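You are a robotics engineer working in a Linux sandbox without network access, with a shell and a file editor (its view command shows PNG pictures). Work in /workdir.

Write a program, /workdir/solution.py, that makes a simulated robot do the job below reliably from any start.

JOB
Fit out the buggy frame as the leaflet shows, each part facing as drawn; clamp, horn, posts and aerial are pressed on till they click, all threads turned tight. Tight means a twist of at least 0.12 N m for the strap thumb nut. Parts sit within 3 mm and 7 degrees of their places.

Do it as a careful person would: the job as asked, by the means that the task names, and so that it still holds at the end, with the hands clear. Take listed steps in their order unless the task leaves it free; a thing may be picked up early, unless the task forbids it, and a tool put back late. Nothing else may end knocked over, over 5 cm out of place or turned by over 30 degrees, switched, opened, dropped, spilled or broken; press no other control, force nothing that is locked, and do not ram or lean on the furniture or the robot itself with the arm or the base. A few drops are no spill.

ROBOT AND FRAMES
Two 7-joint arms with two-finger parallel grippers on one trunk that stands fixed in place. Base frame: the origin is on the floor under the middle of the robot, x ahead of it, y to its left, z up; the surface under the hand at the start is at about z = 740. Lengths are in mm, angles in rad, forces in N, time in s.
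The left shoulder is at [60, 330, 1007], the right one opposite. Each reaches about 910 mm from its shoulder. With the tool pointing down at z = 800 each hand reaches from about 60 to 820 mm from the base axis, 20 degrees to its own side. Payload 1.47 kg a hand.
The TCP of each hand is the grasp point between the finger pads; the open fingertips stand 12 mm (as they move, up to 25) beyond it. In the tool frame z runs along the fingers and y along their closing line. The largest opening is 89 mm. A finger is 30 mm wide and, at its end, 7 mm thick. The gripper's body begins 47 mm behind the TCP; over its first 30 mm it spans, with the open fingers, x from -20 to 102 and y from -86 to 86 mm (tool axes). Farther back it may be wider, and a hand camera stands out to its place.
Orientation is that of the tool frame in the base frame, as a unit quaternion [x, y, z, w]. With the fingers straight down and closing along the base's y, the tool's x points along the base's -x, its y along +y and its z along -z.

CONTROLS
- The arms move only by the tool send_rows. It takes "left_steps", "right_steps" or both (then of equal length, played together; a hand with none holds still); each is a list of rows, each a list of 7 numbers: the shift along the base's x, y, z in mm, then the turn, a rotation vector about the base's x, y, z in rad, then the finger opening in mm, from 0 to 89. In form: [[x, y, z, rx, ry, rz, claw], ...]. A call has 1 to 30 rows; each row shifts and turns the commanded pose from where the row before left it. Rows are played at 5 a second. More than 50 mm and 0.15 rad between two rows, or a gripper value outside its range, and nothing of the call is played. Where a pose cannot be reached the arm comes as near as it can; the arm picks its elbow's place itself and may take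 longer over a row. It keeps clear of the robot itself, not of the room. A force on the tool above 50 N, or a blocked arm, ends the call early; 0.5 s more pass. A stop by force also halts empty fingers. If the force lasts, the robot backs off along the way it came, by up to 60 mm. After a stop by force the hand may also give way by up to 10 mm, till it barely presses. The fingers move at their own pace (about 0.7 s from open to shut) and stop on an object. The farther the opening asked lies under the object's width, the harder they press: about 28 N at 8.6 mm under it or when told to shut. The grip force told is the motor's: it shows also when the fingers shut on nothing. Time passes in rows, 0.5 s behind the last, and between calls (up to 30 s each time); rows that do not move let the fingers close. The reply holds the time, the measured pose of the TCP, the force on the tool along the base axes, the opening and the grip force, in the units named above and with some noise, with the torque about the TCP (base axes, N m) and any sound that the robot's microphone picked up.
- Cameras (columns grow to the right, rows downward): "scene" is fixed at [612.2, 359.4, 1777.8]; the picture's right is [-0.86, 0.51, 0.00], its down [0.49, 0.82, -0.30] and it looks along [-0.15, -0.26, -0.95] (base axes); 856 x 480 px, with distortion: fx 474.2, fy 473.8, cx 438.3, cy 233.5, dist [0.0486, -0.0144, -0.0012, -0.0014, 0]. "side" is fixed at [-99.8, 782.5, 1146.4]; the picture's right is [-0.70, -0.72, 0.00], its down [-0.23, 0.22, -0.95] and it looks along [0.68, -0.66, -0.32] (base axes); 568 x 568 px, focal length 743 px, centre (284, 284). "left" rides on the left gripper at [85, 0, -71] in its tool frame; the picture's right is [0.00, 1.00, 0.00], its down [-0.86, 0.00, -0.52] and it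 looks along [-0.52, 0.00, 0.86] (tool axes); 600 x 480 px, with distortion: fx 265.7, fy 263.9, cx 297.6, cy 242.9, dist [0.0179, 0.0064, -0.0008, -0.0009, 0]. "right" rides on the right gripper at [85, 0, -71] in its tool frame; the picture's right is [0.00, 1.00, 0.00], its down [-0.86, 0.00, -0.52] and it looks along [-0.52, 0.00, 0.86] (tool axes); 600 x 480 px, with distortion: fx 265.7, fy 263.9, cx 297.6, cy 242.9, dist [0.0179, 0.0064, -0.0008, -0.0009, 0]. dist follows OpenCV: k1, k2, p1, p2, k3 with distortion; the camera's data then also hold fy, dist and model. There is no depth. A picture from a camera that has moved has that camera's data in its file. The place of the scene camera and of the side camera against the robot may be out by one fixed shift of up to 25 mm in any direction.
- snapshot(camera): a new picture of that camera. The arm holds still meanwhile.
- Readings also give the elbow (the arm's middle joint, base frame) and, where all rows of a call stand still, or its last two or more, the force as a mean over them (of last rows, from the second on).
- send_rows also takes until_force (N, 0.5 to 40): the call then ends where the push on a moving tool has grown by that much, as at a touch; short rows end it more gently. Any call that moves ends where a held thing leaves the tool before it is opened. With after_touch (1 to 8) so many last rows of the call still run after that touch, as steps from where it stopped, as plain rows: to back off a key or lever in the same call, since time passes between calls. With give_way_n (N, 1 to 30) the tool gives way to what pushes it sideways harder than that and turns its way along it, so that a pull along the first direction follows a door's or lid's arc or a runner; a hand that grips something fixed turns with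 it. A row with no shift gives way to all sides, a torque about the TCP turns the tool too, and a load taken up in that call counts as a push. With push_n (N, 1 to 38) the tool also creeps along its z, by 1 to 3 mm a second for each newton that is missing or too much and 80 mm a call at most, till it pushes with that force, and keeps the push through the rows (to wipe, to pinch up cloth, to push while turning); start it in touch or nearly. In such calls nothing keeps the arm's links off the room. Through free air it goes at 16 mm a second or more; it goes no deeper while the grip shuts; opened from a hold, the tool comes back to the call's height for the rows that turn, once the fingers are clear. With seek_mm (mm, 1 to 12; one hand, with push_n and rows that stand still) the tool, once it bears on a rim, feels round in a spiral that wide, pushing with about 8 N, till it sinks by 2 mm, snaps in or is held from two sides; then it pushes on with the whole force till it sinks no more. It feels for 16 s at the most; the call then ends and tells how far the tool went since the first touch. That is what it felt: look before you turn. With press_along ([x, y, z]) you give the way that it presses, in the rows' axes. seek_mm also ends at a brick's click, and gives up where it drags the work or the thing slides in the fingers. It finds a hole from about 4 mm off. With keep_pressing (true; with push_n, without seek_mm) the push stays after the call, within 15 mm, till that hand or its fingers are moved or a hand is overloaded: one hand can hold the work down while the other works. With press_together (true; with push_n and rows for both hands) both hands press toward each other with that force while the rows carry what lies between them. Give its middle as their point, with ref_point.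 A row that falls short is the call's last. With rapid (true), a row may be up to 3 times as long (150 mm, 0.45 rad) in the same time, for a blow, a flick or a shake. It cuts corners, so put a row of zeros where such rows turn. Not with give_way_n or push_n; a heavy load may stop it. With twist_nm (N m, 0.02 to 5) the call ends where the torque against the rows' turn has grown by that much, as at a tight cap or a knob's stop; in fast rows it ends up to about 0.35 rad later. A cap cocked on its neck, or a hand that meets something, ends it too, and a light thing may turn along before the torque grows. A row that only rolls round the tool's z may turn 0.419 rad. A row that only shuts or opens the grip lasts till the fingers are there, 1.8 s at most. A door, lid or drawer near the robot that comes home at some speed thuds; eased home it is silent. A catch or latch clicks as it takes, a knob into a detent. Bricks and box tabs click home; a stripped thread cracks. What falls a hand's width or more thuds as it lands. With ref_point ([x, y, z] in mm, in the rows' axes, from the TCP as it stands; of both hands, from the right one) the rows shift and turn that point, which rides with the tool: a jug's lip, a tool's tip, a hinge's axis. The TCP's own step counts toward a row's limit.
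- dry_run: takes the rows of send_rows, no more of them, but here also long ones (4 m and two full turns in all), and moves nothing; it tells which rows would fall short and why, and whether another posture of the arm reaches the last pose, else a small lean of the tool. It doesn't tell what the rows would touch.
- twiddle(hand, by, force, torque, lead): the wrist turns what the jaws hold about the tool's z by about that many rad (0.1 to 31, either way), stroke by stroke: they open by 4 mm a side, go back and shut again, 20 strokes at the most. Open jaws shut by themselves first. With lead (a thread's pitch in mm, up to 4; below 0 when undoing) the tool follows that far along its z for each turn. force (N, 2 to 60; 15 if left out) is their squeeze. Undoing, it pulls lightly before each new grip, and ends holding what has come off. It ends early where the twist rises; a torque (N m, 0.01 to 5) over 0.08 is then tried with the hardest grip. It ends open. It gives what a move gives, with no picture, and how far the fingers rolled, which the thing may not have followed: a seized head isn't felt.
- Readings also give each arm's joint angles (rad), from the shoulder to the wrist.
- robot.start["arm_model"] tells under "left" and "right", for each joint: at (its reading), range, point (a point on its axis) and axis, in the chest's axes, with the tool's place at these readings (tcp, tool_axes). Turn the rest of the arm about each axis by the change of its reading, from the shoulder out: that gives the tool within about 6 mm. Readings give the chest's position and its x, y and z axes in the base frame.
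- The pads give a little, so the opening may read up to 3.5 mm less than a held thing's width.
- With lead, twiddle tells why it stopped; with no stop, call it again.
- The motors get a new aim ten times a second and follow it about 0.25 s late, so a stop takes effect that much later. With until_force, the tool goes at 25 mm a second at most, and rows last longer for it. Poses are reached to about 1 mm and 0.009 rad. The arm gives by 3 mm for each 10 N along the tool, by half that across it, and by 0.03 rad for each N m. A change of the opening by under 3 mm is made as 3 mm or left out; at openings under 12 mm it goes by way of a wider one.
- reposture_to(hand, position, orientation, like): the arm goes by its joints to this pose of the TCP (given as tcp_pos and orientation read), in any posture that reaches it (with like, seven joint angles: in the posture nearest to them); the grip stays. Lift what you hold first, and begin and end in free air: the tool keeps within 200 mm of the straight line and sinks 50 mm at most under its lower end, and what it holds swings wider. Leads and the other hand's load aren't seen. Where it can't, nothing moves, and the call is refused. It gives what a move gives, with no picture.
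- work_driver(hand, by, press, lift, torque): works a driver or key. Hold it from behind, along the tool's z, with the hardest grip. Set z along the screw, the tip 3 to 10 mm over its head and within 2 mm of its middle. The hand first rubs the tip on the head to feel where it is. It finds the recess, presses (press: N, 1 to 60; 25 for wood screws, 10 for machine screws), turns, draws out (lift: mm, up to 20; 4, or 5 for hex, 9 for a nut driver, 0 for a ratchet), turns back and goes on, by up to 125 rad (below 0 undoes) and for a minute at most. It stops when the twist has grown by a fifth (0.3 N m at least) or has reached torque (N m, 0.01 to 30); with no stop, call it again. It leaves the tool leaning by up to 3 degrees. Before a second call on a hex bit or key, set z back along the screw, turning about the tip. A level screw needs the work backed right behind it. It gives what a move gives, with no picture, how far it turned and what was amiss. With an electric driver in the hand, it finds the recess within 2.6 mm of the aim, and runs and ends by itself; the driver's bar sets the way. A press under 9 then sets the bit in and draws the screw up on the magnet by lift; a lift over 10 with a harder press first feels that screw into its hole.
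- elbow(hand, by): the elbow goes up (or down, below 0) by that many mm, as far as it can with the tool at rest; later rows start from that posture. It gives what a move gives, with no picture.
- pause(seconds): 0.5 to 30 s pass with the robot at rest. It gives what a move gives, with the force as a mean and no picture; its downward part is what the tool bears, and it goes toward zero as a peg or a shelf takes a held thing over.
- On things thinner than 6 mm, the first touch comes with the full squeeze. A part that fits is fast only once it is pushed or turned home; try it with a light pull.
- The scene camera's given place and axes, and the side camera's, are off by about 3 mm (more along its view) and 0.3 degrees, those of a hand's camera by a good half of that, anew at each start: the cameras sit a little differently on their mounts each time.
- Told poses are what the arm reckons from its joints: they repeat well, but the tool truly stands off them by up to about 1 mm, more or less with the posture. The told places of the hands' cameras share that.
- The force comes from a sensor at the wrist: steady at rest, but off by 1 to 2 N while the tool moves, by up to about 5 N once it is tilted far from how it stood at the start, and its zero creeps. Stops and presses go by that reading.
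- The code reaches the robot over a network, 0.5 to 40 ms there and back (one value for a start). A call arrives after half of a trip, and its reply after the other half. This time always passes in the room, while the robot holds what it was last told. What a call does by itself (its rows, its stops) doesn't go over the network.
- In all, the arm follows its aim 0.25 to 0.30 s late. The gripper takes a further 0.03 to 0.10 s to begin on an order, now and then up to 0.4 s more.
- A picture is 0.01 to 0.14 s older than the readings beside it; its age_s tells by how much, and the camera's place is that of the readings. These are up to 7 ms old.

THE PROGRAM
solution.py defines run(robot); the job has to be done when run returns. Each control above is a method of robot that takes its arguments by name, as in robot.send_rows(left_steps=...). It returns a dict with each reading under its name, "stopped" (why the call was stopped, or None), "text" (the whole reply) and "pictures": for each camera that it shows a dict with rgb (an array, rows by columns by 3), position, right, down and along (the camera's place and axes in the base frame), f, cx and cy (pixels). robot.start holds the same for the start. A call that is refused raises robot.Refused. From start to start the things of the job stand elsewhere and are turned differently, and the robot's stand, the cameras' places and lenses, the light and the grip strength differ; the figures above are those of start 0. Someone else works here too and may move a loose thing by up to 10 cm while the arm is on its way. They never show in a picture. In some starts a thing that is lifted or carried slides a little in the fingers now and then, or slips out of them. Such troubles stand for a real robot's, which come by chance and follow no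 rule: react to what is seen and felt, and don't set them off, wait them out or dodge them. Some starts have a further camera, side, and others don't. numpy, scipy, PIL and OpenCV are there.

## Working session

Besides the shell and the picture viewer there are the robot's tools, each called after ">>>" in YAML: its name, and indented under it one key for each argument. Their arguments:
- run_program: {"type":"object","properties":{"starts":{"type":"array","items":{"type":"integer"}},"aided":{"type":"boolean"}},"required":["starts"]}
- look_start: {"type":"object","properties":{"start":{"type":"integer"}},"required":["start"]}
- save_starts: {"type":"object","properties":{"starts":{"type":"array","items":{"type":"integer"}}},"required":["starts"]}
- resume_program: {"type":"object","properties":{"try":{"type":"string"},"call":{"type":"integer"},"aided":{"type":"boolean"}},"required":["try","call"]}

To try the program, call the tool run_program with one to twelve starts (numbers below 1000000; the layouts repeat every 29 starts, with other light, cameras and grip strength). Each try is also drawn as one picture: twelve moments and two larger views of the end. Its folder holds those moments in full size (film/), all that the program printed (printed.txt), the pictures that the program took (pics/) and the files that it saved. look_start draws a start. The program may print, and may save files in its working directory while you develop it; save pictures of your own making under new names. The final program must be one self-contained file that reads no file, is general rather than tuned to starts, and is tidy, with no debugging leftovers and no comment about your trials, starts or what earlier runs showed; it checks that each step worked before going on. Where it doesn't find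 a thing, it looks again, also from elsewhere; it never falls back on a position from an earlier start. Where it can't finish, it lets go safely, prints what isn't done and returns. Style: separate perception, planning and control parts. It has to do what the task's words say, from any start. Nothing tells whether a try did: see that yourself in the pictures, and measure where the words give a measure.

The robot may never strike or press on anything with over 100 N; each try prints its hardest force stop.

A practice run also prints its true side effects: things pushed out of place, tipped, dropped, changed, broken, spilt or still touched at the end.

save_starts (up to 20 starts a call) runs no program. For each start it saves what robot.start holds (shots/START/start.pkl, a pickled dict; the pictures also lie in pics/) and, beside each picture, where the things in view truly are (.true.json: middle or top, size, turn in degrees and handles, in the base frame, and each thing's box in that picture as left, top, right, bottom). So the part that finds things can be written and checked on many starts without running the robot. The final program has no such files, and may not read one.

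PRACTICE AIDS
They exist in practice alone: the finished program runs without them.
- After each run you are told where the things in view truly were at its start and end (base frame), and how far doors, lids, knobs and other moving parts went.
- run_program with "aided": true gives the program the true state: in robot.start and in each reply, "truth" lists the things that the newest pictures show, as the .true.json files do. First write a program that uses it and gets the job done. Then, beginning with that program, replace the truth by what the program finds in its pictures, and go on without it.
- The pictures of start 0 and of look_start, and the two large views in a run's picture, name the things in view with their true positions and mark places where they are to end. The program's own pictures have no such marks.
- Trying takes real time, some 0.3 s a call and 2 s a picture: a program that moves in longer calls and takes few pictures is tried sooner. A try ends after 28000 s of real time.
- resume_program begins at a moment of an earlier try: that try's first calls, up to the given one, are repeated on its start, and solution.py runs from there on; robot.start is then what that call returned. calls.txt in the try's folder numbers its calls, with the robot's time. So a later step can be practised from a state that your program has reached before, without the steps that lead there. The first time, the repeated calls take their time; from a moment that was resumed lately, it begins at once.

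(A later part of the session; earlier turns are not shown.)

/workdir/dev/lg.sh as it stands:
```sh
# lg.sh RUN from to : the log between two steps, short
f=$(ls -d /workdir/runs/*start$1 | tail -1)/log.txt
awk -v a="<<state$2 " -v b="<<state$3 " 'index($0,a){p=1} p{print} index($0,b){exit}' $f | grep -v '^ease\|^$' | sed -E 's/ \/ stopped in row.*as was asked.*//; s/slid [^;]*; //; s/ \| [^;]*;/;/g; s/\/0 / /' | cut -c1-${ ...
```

>>> run_program:
  starts: [184,185,186,187,188,189,190,191,192,193]
  aided: true

```text
start 184: the program ran to its end; ended at 1128 s after 626 calls; force stops 0; side effects: none; picture: runs/041_start184/film.png
truly, at the start (base frame, mm): buggy motor middle [759.0, 246.0, 758.0], turned 57.0 degrees; speed controller middle [549.0, 410.0, 751.0], turned -2.0 degrees; receiver middle [425.0, 240.0, 749.0], turned 165.0 degrees; steering servo middle [393.0, 77.0, 762.0], turned -102.0 degrees; drive pack middle [462.0, 131.0, 751.0], turned -82.0 degrees; pack strap middle [485.0, -48.0, 749.0], turned -89.0 degrees; front buffer middle [435.0, 339.0, 749.0], turned -135.0 degrees; buffer brace middle [401.0, -20.0, 748.0], turned -177.0 degrees; short red damper stay middle [726.0, -209.0, 767.0], turned -97.0 degrees; tall blue damper stay middle [720.0, -265.0, 774.0], turned -97.0 degrees; motor clamp middle [558.0, 316.0, 748.0], turned -47.0 degrees; strap thumb nut middle [456.0, -243.0, 746.0], turned -178.0 degrees; body post middle [615.0, -194.0, 778.0], turned -97.0 degrees; strap thumb nut middle [417.0, -173.0, 746.0], turned -58.0 degrees; body post middle [608.0, -254.0, 778.0], turned -97.0 degrees; servo horn middle [753.0, -24.0, 746.0], turned -95.0 degrees
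truly, at the end (base frame, mm): buggy motor middle [669.0, 126.0, 762.0], turned -90.0 degrees; speed controller middle [667.0, 65.0, 755.0], turned -90.0 degrees; receiver middle [666.0, 23.0, 753.0], turned -90.0 degrees; steering servo middle [666.0, -19.0, 766.0], turned -91.0 degrees; drive pack middle [592.0, 54.0, 755.0], turned 89.0 degrees; pack strap middle [593.0, 54.0, 776.0], turned 89.0 degrees; front buffer middle [629.0, -135.0, 753.0], turned -90.0 degrees; buffer brace middle [629.0, -132.0, 770.0], turned 89.0 degrees; short red damper stay middle [629.0, -74.0, 789.0], turned -91.0 degrees; tall blue damper stay middle [632.0, 184.0, 796.0], turned -91.0 degrees; motor clamp middle [669.0, 119.0, 767.0], turned -90.0 degrees; strap thumb nut middle [593.0, 132.0, 779.0], turned 117.0 degrees; body post middle [657.0, -132.0, 797.0], turned -37.0 degrees; strap thumb nut middle [591.0, -24.0, 779.0], turned -49.0 degrees; body post middle [601.0, -132.0, 797.0], turned 128.0 degrees; servo horn middle [657.0, -29.0, 791.0], turned -90.0 degrees
horn: the horn is not home
nut: the right hand fell short
All parts are fitted.

start 185: the program ran to its end; ended at 1269 s after 731 calls; force stops 0; side effects: none; picture: runs/041_start185/film.png
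truly, at the start (base frame, mm): buggy motor middle [758.0, 211.0, 761.0], turned -168.0 degrees; speed controller middle [423.0, 221.0, 751.0], turned 149.0 degrees; receiver middle [615.0, 211.0, 749.0], turned -58.0 degrees; steering servo middle [482.0, -318.0, 762.0], turned -120.0 degrees; drive pack middle [427.0, 58.0, 751.0], turned -96.0 degrees; pack strap middle [380.0, -202.0, 749.0], turned 89.0 degrees; front buffer middle [633.0, 110.0, 749.0], turned -88.0 degrees; buffer brace middle [473.0, -98.0, 748.0], turned 93.0 degrees; short red damper stay middle [744.0, -372.0, 767.0], turned -90.0 degrees; tall blue damper stay middle [744.0, -428.0, 774.0], turned -90.0 degrees; motor clamp middle [753.0, 115.0, 748.0], turned -1.0 degrees; strap thumb nut middle [433.0, -418.0, 746.0], turned -147.0 degrees; body post middle [632.0, -369.0, 778.0], turned -90.0 degrees; strap thumb nut middle [457.0, -256.0, 746.0], turned -117.0 degrees; body post middle [632.0, -429.0, 778.0], turned -90.0 degrees; servo horn middle [446.0, -369.0, 746.0], turned 14.0 degrees
truly, at the end (base frame, mm): buggy motor middle [661.0, -21.0, 762.0], turned -89.0 degrees; speed controller middle [662.0, -81.0, 755.0], turned -90.0 degrees; receiver middle [663.0, -123.0, 753.0], turned -89.0 degrees; steering servo middle [663.0, -166.0, 766.0], turned -89.0 degrees; drive pack middle [589.0, -94.0, 755.0], turned -89.0 degrees; pack strap middle [589.0, -94.0, 776.0], turned 91.0 degrees; front buffer middle [630.0, -283.0, 753.0], turned -89.0 degrees; buffer brace middle [629.0, -280.0, 770.0], turned 91.0 degrees; short red damper stay middle [628.0, -222.0, 789.0], turned -89.0 degrees; tall blue damper stay middle [623.0, 36.0, 796.0], turned -89.0 degrees; motor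 clamp middle [663.0, -27.0, 767.0], turned 91.0 degrees; strap thumb nut middle [587.0, -17.0, 779.0], turned -67.0 degrees; body post middle [602.0, -280.0, 797.0], turned -90.0 degrees; strap thumb nut middle [590.0, -173.0, 779.0], turned -65.0 degrees; body post middle [658.0, -279.0, 797.0], turned 166.0 degrees; servo horn middle [654.0, -177.0, 791.0], turned -88.0 degrees
tall stay: the tall stay is not home
post: the post is no longer square in the fingers
All parts are fitted.

start 186: the program ran to its end; ended at 1839 s after 1220 calls; force stops 0; side effects: none; picture: runs/041_start186/film.png
truly, at the start (base frame, mm): buggy motor middle [651.0, 294.0, 758.0], turned -171.0 degrees; speed controller middle [681.0, 213.0, 751.0], turned 76.0 degrees; receiver middle [439.0, 233.0, 749.0], turned 86.0 degrees; steering servo middle [310.0, -287.0, 762.0], turned -136.0 degrees; drive pack middle [293.0, 98.0, 751.0], turned -81.0 degrees; pack strap middle [344.0, -78.0, 749.0], turned -84.0 degrees; front buffer middle [411.0, 161.0, 749.0], turned -83.0 degrees; buffer brace middle [270.0, -81.0, 748.0], turned 3.0 degrees; short red damper stay middle [559.0, -291.0, 767.0], turned -91.0 degrees; tall blue damper stay middle [558.0, -347.0, 774.0], turned -91.0 degrees; motor clamp middle [296.0, 255.0, 748.0], turned 102.0 degrees; strap thumb nut middle [238.0, -392.0, 746.0], turned -74.0 degrees; body post middle [447.0, -287.0, 778.0], turned -91.0 degrees; strap thumb nut middle [634.0, -331.0, 746.0], turned 75.0 degrees; body post middle [446.0, -347.0, 778.0], turned -91.0 degrees; servo horn middle [247.0, -240.0, 746.0], turned -137.0 degrees
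truly, at the end (base frame, mm): buggy motor middle [518.0, 26.0, 762.0], turned -90.0 degrees; speed controller middle [517.0, -34.0, 755.0], turned -91.0 degrees; receiver middle [517.0, -76.0, 753.0], turned -90.0 degrees; steering servo middle [517.0, -119.0, 766.0], turned -90.0 degrees; drive pack middle [443.0, -46.0, 755.0], turned -90.0 degrees; pack strap middle [442.0, -46.0, 776.0], turned -90.0 degrees; front buffer middle [480.0, -234.0, 753.0], turned -90.0 degrees; buffer brace middle [480.0, -232.0, 770.0], turned 90.0 degrees; short red damper stay middle [480.0, -174.0, 789.0], turned 90.0 degrees; tall blue damper stay middle [480.0, 84.0, 796.0], turned -90.0 degrees; motor clamp middle [518.0, 20.0, 767.0], turned 90.0 degrees; strap thumb nut middle [442.0, 32.0, 779.0], turned -84.0 degrees; body post middle [508.0, -232.0, 797.0], turned 162.0 degrees; strap thumb nut middle [442.0, -124.0, 779.0], turned -22.0 degrees; body post middle [452.0, -232.0, 797.0], turned -36.0 degrees; servo horn middle [508.0, -129.0, 791.0], turned -91.0 degrees
receiver: the receiver is not where it was
controller: the controller slipped
motor: the motor is not home
short stay: the short stay does not go into its seat
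post: the post moved in the fingers
All parts are fitted.

start 187: the program ran to its end; ended at 1161 s after 670 calls; force stops 0; side effects: none; picture: runs/041_start187/film.png
truly, at the start (base frame, mm): buggy motor middle [648.0, 205.0, 758.0], turned -169.0 degrees; speed controller middle [503.0, 236.0, 751.0], turned -35.0 degrees; receiver middle [383.0, 260.0, 749.0], turned 10.0 degrees; steering servo middle [301.0, -244.0, 762.0], turned 137.0 degrees; drive pack middle [338.0, 162.0, 751.0], turned -8.0 degrees; pack strap middle [410.0, -89.0, 749.0], turned -90.0 degrees; front buffer middle [404.0, 339.0, 749.0], turned -95.0 degrees; buffer brace middle [328.0, 3.0, 748.0], turned 127.0 degrees; short red damper stay middle [602.0, -264.0, 767.0], turned -87.0 degrees; tall blue damper stay middle [605.0, -320.0, 774.0], turned -87.0 degrees; motor clamp middle [533.0, 317.0, 748.0], turned -18.0 degrees; strap thumb nut middle [361.0, -175.0, 746.0], turned 138.0 degrees; body post middle [490.0, -267.0, 778.0], turned -87.0 degrees; strap thumb nut middle [682.0, -310.0, 746.0], turned -85.0 degrees; body post middle [493.0, -327.0, 778.0], turned -87.0 degrees; servo horn middle [290.0, -176.0, 746.0], turned 168.0 degrees
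truly, at the end (base frame, mm): buggy motor middle [566.0, 79.0, 762.0], turned -89.0 degrees; speed controller middle [566.0, 19.0, 755.0], turned 91.0 degrees; receiver middle [566.0, -23.0, 753.0], turned 91.0 degrees; steering servo middle [567.0, -67.0, 766.0], turned -89.0 degrees; drive pack middle [492.0, 5.0, 755.0], turned -89.0 degrees; pack strap middle [492.0, 5.0, 776.0], turned 91.0 degrees; front buffer middle [534.0, -183.0, 753.0], turned -89.0 degrees; buffer brace middle [534.0, -180.0, 770.0], turned -89.0 degrees; short red damper stay middle [533.0, -123.0, 789.0], turned -89.0 degrees; tall blue damper stay middle [527.0, 135.0, 796.0], turned -89.0 degrees; motor clamp middle [566.0, 72.0, 767.0], turned 91.0 degrees; strap thumb nut middle [494.0, -73.0, 779.0], turned -104.0 degrees; body post middle [562.0, -180.0, 797.0], turned -11.0 degrees; strap thumb nut middle [490.0, 83.0, 779.0], turned 146.0 degrees; body post middle [506.0, -181.0, 797.0], turned -41.0 degrees; servo horn middle [558.0, -77.0, 791.0], turned -85.0 degrees
motor: the motor is not home
brace: the brace is not where it was
tall stay: the tall stay moved in the fingers
All parts are fitted.

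start 188: the program ran to its end; ended at 1150 s after 633 calls; force stops 0; side effects: none; picture: runs/041_start188/film.png
truly, at the start (base frame, mm): buggy motor middle [370.0, 343.0, 758.0], turned 178.0 degrees; speed controller middle [354.0, 289.0, 751.0], turned -6.0 degrees; receiver middle [242.0, 59.0, 749.0], turned -63.0 degrees; steering servo middle [318.0, -202.0, 762.0], turned 16.0 degrees; drive pack middle [287.0, 204.0, 751.0], turned 21.0 degrees; pack strap middle [243.0, -165.0, 749.0], turned -96.0 degrees; front buffer middle [439.0, 209.0, 749.0], turned -97.0 degrees; buffer brace middle [296.0, -18.0, 748.0], turned -78.0 degrees; short red damper stay middle [551.0, -250.0, 767.0], turned -91.0 degrees; tall blue damper stay middle [550.0, -306.0, 774.0], turned -91.0 degrees; motor clamp middle [320.0, 87.0, 748.0], turned -70.0 degrees; strap thumb nut middle [272.0, -307.0, 746.0], turned -9.0 degrees; body post middle [439.0, -247.0, 778.0], turned -91.0 degrees; strap thumb nut middle [303.0, -359.0, 746.0], turned 59.0 degrees; body post middle [438.0, -307.0, 778.0], turned -91.0 degrees; servo horn middle [711.0, -239.0, 746.0], turned -132.0 degrees
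truly, at the end (base frame, mm): buggy motor middle [518.0, 80.0, 762.0], turned -91.0 degrees; speed controller middle [515.0, 20.0, 755.0], turned 90.0 degrees; receiver middle [515.0, -23.0, 753.0], turned -90.0 degrees; steering servo middle [515.0, -65.0, 766.0], turned -90.0 degrees; drive pack middle [440.0, 8.0, 755.0], turned -90.0 degrees; pack strap middle [440.0, 8.0, 776.0], turned -90.0 degrees; front buffer middle [478.0, -181.0, 753.0], turned -90.0 degrees; buffer brace middle [478.0, -178.0, 770.0], turned -90.0 degrees; short red damper stay middle [479.0, -120.0, 789.0], turned 90.0 degrees; tall blue damper stay middle [479.0, 138.0, 796.0], turned -90.0 degrees; motor clamp middle [517.0, 73.0, 767.0], turned -90.0 degrees; strap thumb nut middle [440.0, -70.0, 779.0], turned 26.0 degrees; body post middle [506.0, -178.0, 797.0], turned -1.0 degrees; strap thumb nut middle [441.0, 86.0, 779.0], turned 97.0 degrees; body post middle [450.0, -178.0, 797.0], turned 150.0 degrees; servo horn middle [506.0, -75.0, 791.0], turned -90.0 degrees
motor: the motor is not home
nut: the fingers missed the nut
All parts are fitted.

start 189: the program ran to its end; ended at 1739 s after 1073 calls; force stops 0; side effects: none; picture: runs/041_start189/film.png
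truly, at the start (base frame, mm): buggy motor middle [698.0, 374.0, 758.0], turned 129.0 degrees; speed controller middle [417.0, 447.0, 751.0], turned 40.0 degrees; receiver middle [323.0, 364.0, 749.0], turned -173.0 degrees; steering servo middle [334.0, -27.0, 762.0], turned -158.0 degrees; drive pack middle [362.0, 190.0, 751.0], turned -90.0 degrees; pack strap middle [303.0, 168.0, 749.0], turned -81.0 degrees; front buffer middle [469.0, 323.0, 749.0], turned -110.0 degrees; buffer brace middle [300.0, 47.0, 748.0], turned -85.0 degrees; short red damper stay middle [606.0, -138.0, 767.0], turned -89.0 degrees; tall blue damper stay middle [608.0, -194.0, 774.0], turned -89.0 degrees; motor clamp middle [411.0, 229.0, 748.0], turned 180.0 degrees; strap thumb nut middle [307.0, -177.0, 746.0], turned -140.0 degrees; body post middle [494.0, -139.0, 778.0], turned -89.0 degrees; strap thumb nut middle [394.0, -74.0, 746.0], turned -20.0 degrees; body post middle [496.0, -199.0, 778.0], turned -89.0 degrees; servo horn middle [763.0, -254.0, 746.0], turned -63.0 degrees
truly, at the end (base frame, mm): buggy motor middle [565.0, 184.0, 762.0], turned -90.0 degrees; speed controller middle [563.0, 122.0, 755.0], turned -90.0 degrees; receiver middle [563.0, 80.0, 753.0], turned -90.0 degrees; steering servo middle [564.0, 37.0, 766.0], turned -90.0 degrees; drive pack middle [490.0, 110.0, 755.0], turned -90.0 degrees; pack strap middle [490.0, 111.0, 776.0], turned 90.0 degrees; front buffer middle [528.0, -78.0, 753.0], turned -90.0 degrees; buffer brace middle [528.0, -75.0, 770.0], turned 90.0 degrees; short red damper stay middle [359.0, -38.0, 742.0], turned -178.0 degrees; tall blue damper stay middle [527.0, 240.0, 796.0], turned -90.0 degrees; motor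 clamp middle [565.0, 177.0, 767.0], turned -90.0 degrees; strap thumb nut middle [489.0, 188.0, 779.0], turned -46.0 degrees; body post middle [494.0, -139.0, 778.0], turned -89.0 degrees; strap thumb nut middle [490.0, 32.0, 779.0], turned -35.0 degrees; body post middle [496.0, -199.0, 778.0], turned -89.0 degrees; servo horn middle [555.0, 27.0, 791.0], turned -90.0 degrees
motor: the motor is not home
pack: the pack moved in the fingers
pack: the pack moved in the fingers
horn: the horn is not home
short stay: the short stay slipped
Giving up: the short stay could not be fitted.
Not done: short stay, post, aerial, tall stay.

start 190: the program ran to its end; ended at 1090 s after 607 calls; force stops 0; side effects: none; picture: runs/041_start190/film.png
truly, at the start (base frame, mm): buggy motor middle [436.0, 236.0, 758.0], turned 138.0 degrees; speed controller middle [398.0, -17.0, 751.0], turned 79.0 degrees; receiver middle [321.0, -27.0, 749.0], turned -26.0 degrees; steering servo middle [309.0, -302.0, 762.0], turned 73.0 degrees; drive pack middle [340.0, 71.0, 751.0], turned 20.0 degrees; pack strap middle [396.0, -142.0, 749.0], turned -97.0 degrees; front buffer middle [508.0, 157.0, 749.0], turned -86.0 degrees; buffer brace middle [333.0, -153.0, 748.0], turned -171.0 degrees; short red damper stay middle [607.0, -291.0, 767.0], turned -84.0 degrees; tall blue damper stay middle [613.0, -347.0, 774.0], turned -84.0 degrees; motor clamp middle [795.0, 234.0, 748.0], turned -101.0 degrees; strap thumb nut middle [357.0, -259.0, 746.0], turned 98.0 degrees; body post middle [495.0, -300.0, 778.0], turned -84.0 degrees; strap thumb nut middle [296.0, -77.0, 746.0], turned 85.0 degrees; body post middle [501.0, -360.0, 778.0], turned -84.0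 degrees; servo horn middle [351.0, -295.0, 746.0], turned 118.0 degrees
truly, at the end (base frame, mm): buggy motor middle [565.0, 26.0, 762.0], turned -90.0 degrees; speed controller middle [564.0, -34.0, 755.0], turned 89.0 degrees; receiver middle [563.0, -76.0, 753.0], turned -91.0 degrees; steering servo middle [563.0, -119.0, 766.0], turned -91.0 degrees; drive pack middle [490.0, -45.0, 755.0], turned -91.0 degrees; pack strap middle [490.0, -45.0, 776.0], turned -91.0 degrees; front buffer middle [526.0, -234.0, 753.0], turned -91.0 degrees; buffer brace middle [525.0, -231.0, 770.0], turned 89.0 degrees; short red damper stay middle [526.0, -174.0, 789.0], turned 89.0 degrees; tall blue damper stay middle [529.0, 84.0, 796.0], turned -91.0 degrees; motor clamp middle [567.0, 20.0, 767.0], turned 89.0 degrees; strap thumb nut middle [489.0, -123.0, 779.0], turned -53.0 degrees; body post middle [553.0, -232.0, 797.0], turned 170.0 degrees; strap thumb nut middle [491.0, 33.0, 779.0], turned -164.0 degrees; body post middle [497.0, -231.0, 797.0], turned 125.0 degrees; servo horn middle [554.0, -129.0, 791.0], turned -90.0 degrees
All parts are fitted.

start 191: the program ran to its end; ended at 1174 s after 683 calls; force stops 0; side effects: none; picture: runs/041_start191/film.png
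truly, at the start (base frame, mm): buggy motor middle [808.0, 160.0, 758.0], turned -176.0 degrees; speed controller middle [383.0, 208.0, 751.0], turned 85.0 degrees; receiver middle [293.0, 67.0, 749.0], turned 124.0 degrees; steering servo middle [713.0, -451.0, 762.0], turned 4.0 degrees; drive pack middle [373.0, 3.0, 751.0], turned -88.0 degrees; pack strap middle [398.0, -191.0, 749.0], turned -92.0 degrees; front buffer middle [537.0, 109.0, 749.0], turned -94.0 degrees; buffer brace middle [339.0, -170.0, 748.0], turned 179.0 degrees; short red damper stay middle [600.0, -353.0, 767.0], turned -90.0 degrees; tall blue damper stay middle [600.0, -409.0, 774.0], turned -90.0 degrees; motor clamp middle [495.0, 212.0, 748.0], turned 51.0 degrees; strap thumb nut middle [549.0, -460.0, 746.0], turned 78.0 degrees; body post middle [488.0, -351.0, 778.0], turned -90.0 degrees; strap thumb nut middle [299.0, -83.0, 746.0], turned 60.0 degrees; body post middle [488.0, -411.0, 778.0], turned -90.0 degrees; servo horn middle [395.0, -314.0, 746.0], turned -7.0 degrees
truly, at the end (base frame, mm): buggy motor middle [568.0, -23.0, 762.0], turned -89.0 degrees; speed controller middle [567.0, -84.0, 755.0], turned 91.0 degrees; receiver middle [568.0, -126.0, 753.0], turned 91.0 degrees; steering servo middle [568.0, -169.0, 766.0], turned -89.0 degrees; drive pack middle [493.0, -97.0, 755.0], turned 91.0 degrees; pack strap middle [494.0, -96.0, 776.0], turned -89.0 degrees; front buffer middle [534.0, -285.0, 753.0], turned -89.0 degrees; buffer brace middle [534.0, -282.0, 770.0], turned 91.0 degrees; short red damper stay middle [533.0, -225.0, 789.0], turned 91.0 degrees; tall blue damper stay middle [530.0, 34.0, 796.0], turned -89.0 degrees; motor clamp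 middle [569.0, -30.0, 767.0], turned -89.0 degrees; strap thumb nut middle [492.0, -19.0, 779.0], turned -178.0 degrees; body post middle [562.0, -282.0, 797.0], turned 137.0 degrees; strap thumb nut middle [495.0, -175.0, 779.0], turned 121.0 degrees; body post middle [506.0, -283.0, 797.0], turned 122.0 degrees; servo horn middle [559.0, -179.0, 791.0], turned -90.0 degrees
motor: the motor is not home
tall stay: the tall stay is not home
All parts are fitted.

start 192: the program ran to its end; ended at 1315 s after 781 calls; force stops 0; side effects: none; picture: runs/041_start192/film.png
truly, at the start (base frame, mm): buggy motor middle [832.0, 233.0, 758.0], turned -5.0 degrees; speed controller middle [497.0, 342.0, 751.0], turned -84.0 degrees; receiver middle [430.0, -14.0, 749.0], turned -105.0 degrees; steering servo middle [427.0, -149.0, 762.0], turned 149.0 degrees; drive pack middle [439.0, 99.0, 751.0], turned 84.0 degrees; pack strap middle [491.0, -76.0, 749.0], turned -90.0 degrees; front buffer middle [555.0, 219.0, 749.0], turned -93.0 degrees; buffer brace middle [435.0, -259.0, 748.0], turned -108.0 degrees; short red damper stay middle [700.0, -253.0, 767.0], turned -90.0 degrees; tall blue damper stay middle [700.0, -309.0, 774.0], turned -90.0 degrees; motor clamp middle [425.0, 284.0, 748.0], turned 146.0 degrees; strap thumb nut middle [462.0, -352.0, 746.0], turned 56.0 degrees; body post middle [588.0, -251.0, 778.0], turned -90.0 degrees; strap thumb nut middle [791.0, -291.0, 746.0], turned -76.0 degrees; body post middle [588.0, -311.0, 778.0], turned -90.0 degrees; servo horn middle [552.0, -344.0, 749.0], turned 144.0 degrees
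truly, at the end (base frame, mm): buggy motor middle [665.0, 81.0, 762.0], turned -90.0 degrees; speed controller middle [662.0, 20.0, 755.0], turned -89.0 degrees; receiver middle [663.0, -21.0, 753.0], turned 91.0 degrees; steering servo middle [663.0, -65.0, 766.0], turned -89.0 degrees; drive pack middle [589.0, 8.0, 755.0], turned -89.0 degrees; pack strap middle [588.0, 7.0, 776.0], turned -89.0 degrees; front buffer middle [628.0, -180.0, 753.0], turned -89.0 degrees; buffer brace middle [628.0, -178.0, 770.0], turned 91.0 degrees; short red damper stay middle [627.0, -120.0, 789.0], turned -89.0 degrees; tall blue damper stay middle [625.0, 138.0, 796.0], turned -89.0 degrees; motor clamp middle [664.0, 75.0, 767.0], turned -89.0 degrees; strap thumb nut middle [587.0, 86.0, 779.0], turned 58.0 degrees; body post middle [656.0, -178.0, 797.0], turned 180.0 degrees; strap thumb nut middle [589.0, -70.0, 779.0], turned -20.0 degrees; body post middle [600.0, -178.0, 797.0], turned -104.0 degrees; servo horn middle [654.0, -75.0, 791.0], turned -87.0 degrees
clamp: the clamp does not go into its seat
All parts are fitted.

start 193: the program ran to its end; ended at 1270 s after 737 calls; force stops 0; side effects: none; picture: runs/041_start193/film.png
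truly, at the start (base frame, mm): buggy motor middle [628.0, 249.0, 758.0], turned -56.0 degrees; speed controller middle [385.0, 281.0, 751.0], turned 125.0 degrees; receiver middle [244.0, -3.0, 749.0], turned -154.0 degrees; steering servo middle [292.0, -213.0, 762.0], turned -88.0 degrees; drive pack middle [306.0, 101.0, 751.0], turned -135.0 degrees; pack strap middle [331.0, -86.0, 749.0], turned -86.0 degrees; front buffer middle [455.0, 220.0, 749.0], turned -175.0 degrees; buffer brace middle [286.0, -115.0, 748.0], turned -1.0 degrees; short red damper stay middle [550.0, -303.0, 767.0], turned -90.0 degrees; tall blue damper stay middle [550.0, -359.0, 774.0], turned -90.0 degrees; motor clamp middle [273.0, 221.0, 748.0], turned -109.0 degrees; strap thumb nut middle [293.0, -300.0, 746.0], turned 72.0 degrees; body post middle [438.0, -301.0, 778.0], turned -90.0 degrees; strap thumb nut middle [512.0, -401.0, 746.0], turned 173.0 degrees; body post middle [438.0, -361.0, 778.0], turned -90.0 degrees; servo horn middle [634.0, -317.0, 746.0], turned 96.0 degrees
truly, at the end (base frame, mm): buggy motor middle [516.0, 33.0, 762.0], turned -91.0 degrees; speed controller middle [513.0, -28.0, 755.0], turned 89.0 degrees; receiver middle [513.0, -70.0, 753.0], turned -90.0 degrees; steering servo middle [512.0, -113.0, 766.0], turned -91.0 degrees; drive pack middle [439.0, -39.0, 755.0], turned 89.0 degrees; pack strap middle [439.0, -38.0, 776.0], turned 89.0 degrees; front buffer middle [475.0, -228.0, 753.0], turned -91.0 degrees; buffer brace middle [475.0, -225.0, 770.0], turned -91.0 degrees; short red damper stay middle [476.0, -167.0, 789.0], turned 89.0 degrees; tall blue damper stay middle [479.0, 91.0, 796.0], turned 89.0 degrees; motor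 clamp middle [516.0, 26.0, 767.0], turned -91.0 degrees; strap thumb nut middle [438.0, -117.0, 779.0], turned -68.0 degrees; body post middle [503.0, -225.0, 797.0], turned 105.0 degrees; strap thumb nut middle [440.0, 39.0, 779.0], turned 30.0 degrees; body post middle [447.0, -225.0, 797.0], turned -30.0 degrees; servo horn middle [503.0, -123.0, 791.0], turned -90.0 degrees
motor: the motor is not home
All parts are fitted.
```

```bash
cd /workdir; W=175 bash dev/lg.sh 189 12 13 | grep -v '^over' | sed -E 's/ tilt [^ ]* yaw.*//' | head -64
```

```text
<<state12 call 611 clock 1155.7 real 1417 cpu 86>>
#117 lying 0.97 -0.8 0.2 -0.0; TRUE [-0.4 -1.  -0. ]
== short stay: right w5.0 last True square True cost -0.2 t=1159.2 [0, 0] grip 4.8 False
weight 0.2 [call 619 send_rows stopped: stopped in row 2 (right hand): the held thing left the tool; the commanded pose is now the measured one]
!! short stay: the short stay slipped (call 619)
still 0.0 #118 hunted short stay [ 651. -185.  742.] 0.77
#119 #120 studied True 0.88 TRUE [-0.5 -1.3  0.3]
#121 #122 studied 0.89 -0.0 -0.1 -0.0; TRUE [-0.5 -1.2  0.3]
#123 lying 0.92 0.6 -0.4 0.0; TRUE [-1.1 -0.8  0.3]
== short stay: right w84.0 last False square True cost 116.1 t=1183.3 [3, 20] grip 84.0 False
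weight 0.4 #124 held 0.91/140 -0.5 0.1 0.1; TRUE [-1.7 -0.3  0.7]
#125 held 0.91/139 -0.1 0.0 0.1; TRUE [ 1.2 -2.4  1.3]
put [ 0.1  0.3 -1.2]
#126 #127 rests 0.79 [-1.  0.  0.] TRUE [ 0.3 -1.1 -0.4]
#128 lying 0.75 -0.8 0.5 -0.1; TRUE [ 1.1 -1.5 -0.3]
== short stay: right w84.0 last False square True cost 110.8 t=1221.0 [0, 0] grip 84.0 False
weight 0.7 #129 held 0.96/140 -1.4 -0.0 1.5; TRUE [ 1.  -2.4  1.3]
#130 held 0.96/138 -0.1 -0.0 0.1; TRUE [-1.5 -0.4  1.1]
put [-0.2  0.2 -1.2]
#131 #132 rests 0.84 [-1.  0. -0.] TRUE [-0.6 -0.7 -0.3]
#133 lying 0.76 -0.1 0.3 -0.1; TRUE [-0.4 -1.1 -0.2]
== short stay: right w84.0 last False square True cost 110.8 t=1258.4 [0, 0] grip 84.0 False
weight 0.5 #134 held 0.92/141 -1.3 -0.1 0.1; TRUE [ 0.4 -1.4  1.1]
#135 held 0.91/142 -0.1 0.0 0.1; TRUE [ 1.6 -0.5  0.3]
put [ 0.3 -0.7  0.3]
#136 #137 rests 0.76 [-1.  0.  0.] TRUE [ 0.4 -0.4 -0.3]
#138 lying 0.84 0.8 -0.0 -0.2; TRUE [-0.5 -0.4 -0.1]
== short stay: right w84.0 last False square True cost 111.1 t=1293.9 [0, 0] grip 84.0 False
weight 0.2 #139 held 0.76/138 -0.1 -0.5 0.0; TRUE [-0.6 -0.8 -0.3]
#140 held 0.95/143 -1.2 0.5 1.2; TRUE [-1.9 -0.7  1.7]
put [ 0.5 -0.4 -1.3]
#141 #142 rests 0.81 [-1.  0. -0.] TRUE [-0.2 -0.5 -0.4]
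#143 lying 0.84 -0.7 -0.1 -0.1; TRUE [ 0.4 -0.4 -0.2]
== short stay: right w84.0 last False square True cost 110.8 t=1325.8 [0, 0] grip 84.0 False
weight 0.5 #144 held 0.91/148 -0.5 0.0 0.1; TRUE [ 1.1 -0.3  0.7]
#145 held 0.88/147 -0.0 -0.0 0.1; TRUE [ 0.6 -0.7  0.3]
put [ 0.2 -0.4  0.1]
#146 #147 rests 0.82 [-1. -0. -0.] TRUE [ 0.2 -0.6 -0.2]
#148 lying 0.85 1.0 0.5 -0.1; TRUE [-0.9 -1.1 -0.1]
== short stay: right w84.0 last False square True cost 110.6 t=1357.0 [0, 0] grip 84.0 False
weight 0.5 #149 held 0.92/144 -1.1 0.1 1.7; TRUE [-1.6 -1.2  1.9]
#150 held 0.92/144 -0.0 -0.0 0.0; TRUE [-2.  -0.5  2.1]
put [ 0.  -0.1 -1.8]
#151 #152 rests 0.82 [-1.  0. -0.] TRUE [ 0.5 -0.7 -0.4]
#153 lying 0.76 0.4 0.1 -0.1; TRUE [ 0.1 -0.8 -0.3]
== short stay: right w84.0 last False square True cost 110.8 t=1388.5 [0, 0] grip 84.0 False
weight 0.3 #154 held 0.93/139 -2.0 -0.2 0.1; TRUE [ 0.5 -0.8  0.8]
#155 held 0.92/138 -0.0 0.0 0.1; TRUE [ 1.6 -0.9  0.5]
put [-0.5  0.5  0.5]
#156 #157 rests 0.73 [-1.  0. -0.] TRUE [ 0.8  0.2 -0.3]
#158 lying 0.75 0.9 0.1 -0.1; TRUE [-0.1  0.1 -0.2]
== short stay: right w84.0 last False square True cost 110.6 t=1418.4 [0, 0] grip 84.0 False
weight 0.4 #159 held 0.77/138 -0.2 0.5 0.0; TRUE [-0.6 -0.8  0.5]
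#160 held 0.95/146 -1.1 -0.4 1.2; TRUE [-1.6 -0.8  1.8]
put [ 0.4 -0.4 -1.5]
#161 #162 rests 0.84 [-1.  0. -0.] TRUE [ 0.1 -0.6 -0.3]
#163 lying 0.79 -0.6 0.0 -0.1; TRUE [ 0.7 -0.7 -0.2]
== short stay: right w84.0 last False square True cost 110.8 t=1449.8 [0, 0] grip 84.0 False
weight 0.7 #164 held 0.89/147 -0.9 -0.0 0.1; TRUE [ 0.6 -0.9  0.7]
#165 held 0.89/148 -0.1 0.0 0.1; TRUE [ 1.  -1.1  0.6]
put [-0.2  0.2 -0.4]
#166 #167 rests 0.77 [-1.  0. -0.] TRUE [-0.2 -0.1 -0.2]
#168 lying 0.94 0.2 0.2 -0.2; TRUE [-0.4 -0.3  0. ]
== short stay: right w84.0 last False square True cost 110.6 t=1479.5 [0, 0] grip 84.0 False
```

```bash
cd /workdir; for s in 184 185 186 187 188 191 192; do echo "$s: $(grep '^!!' runs/041_start$s/log.txt | sed -E 's/!! //; s/^([a-z ]+): the (\1 )?/\1 /; s/ \(call ([0-9]+)\)/@\1/' | tr '\n' ';' | cut -c1-600)"; done
```

```text
184: horn is not home@203;nut right hand fell short@445;All parts are fitted.@626;
185: tall stay is not home@558;post is no longer square in the fingers@617;All parts are fitted.@731;
186: receiver is not where it was@54;controller slipped@151;motor is not home@260;short stay does not go into its seat@854;post moved in the fingers@928;post is not home@957;aerial does not go into its seat@1163;All parts are fitted.@1220;
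187: motor is not home@129;brace is not where it was@437;tall stay moved in the fingers@541;All parts are fitted.@670;
188: motor is not home@126;nut fingers missed the nut@452;All parts are fitted.@633;
191: motor is not home@130;tall stay is not home@522;All parts are fitted.@683;
192: clamp does not go into its seat@390;All parts are fitted.@781;
```

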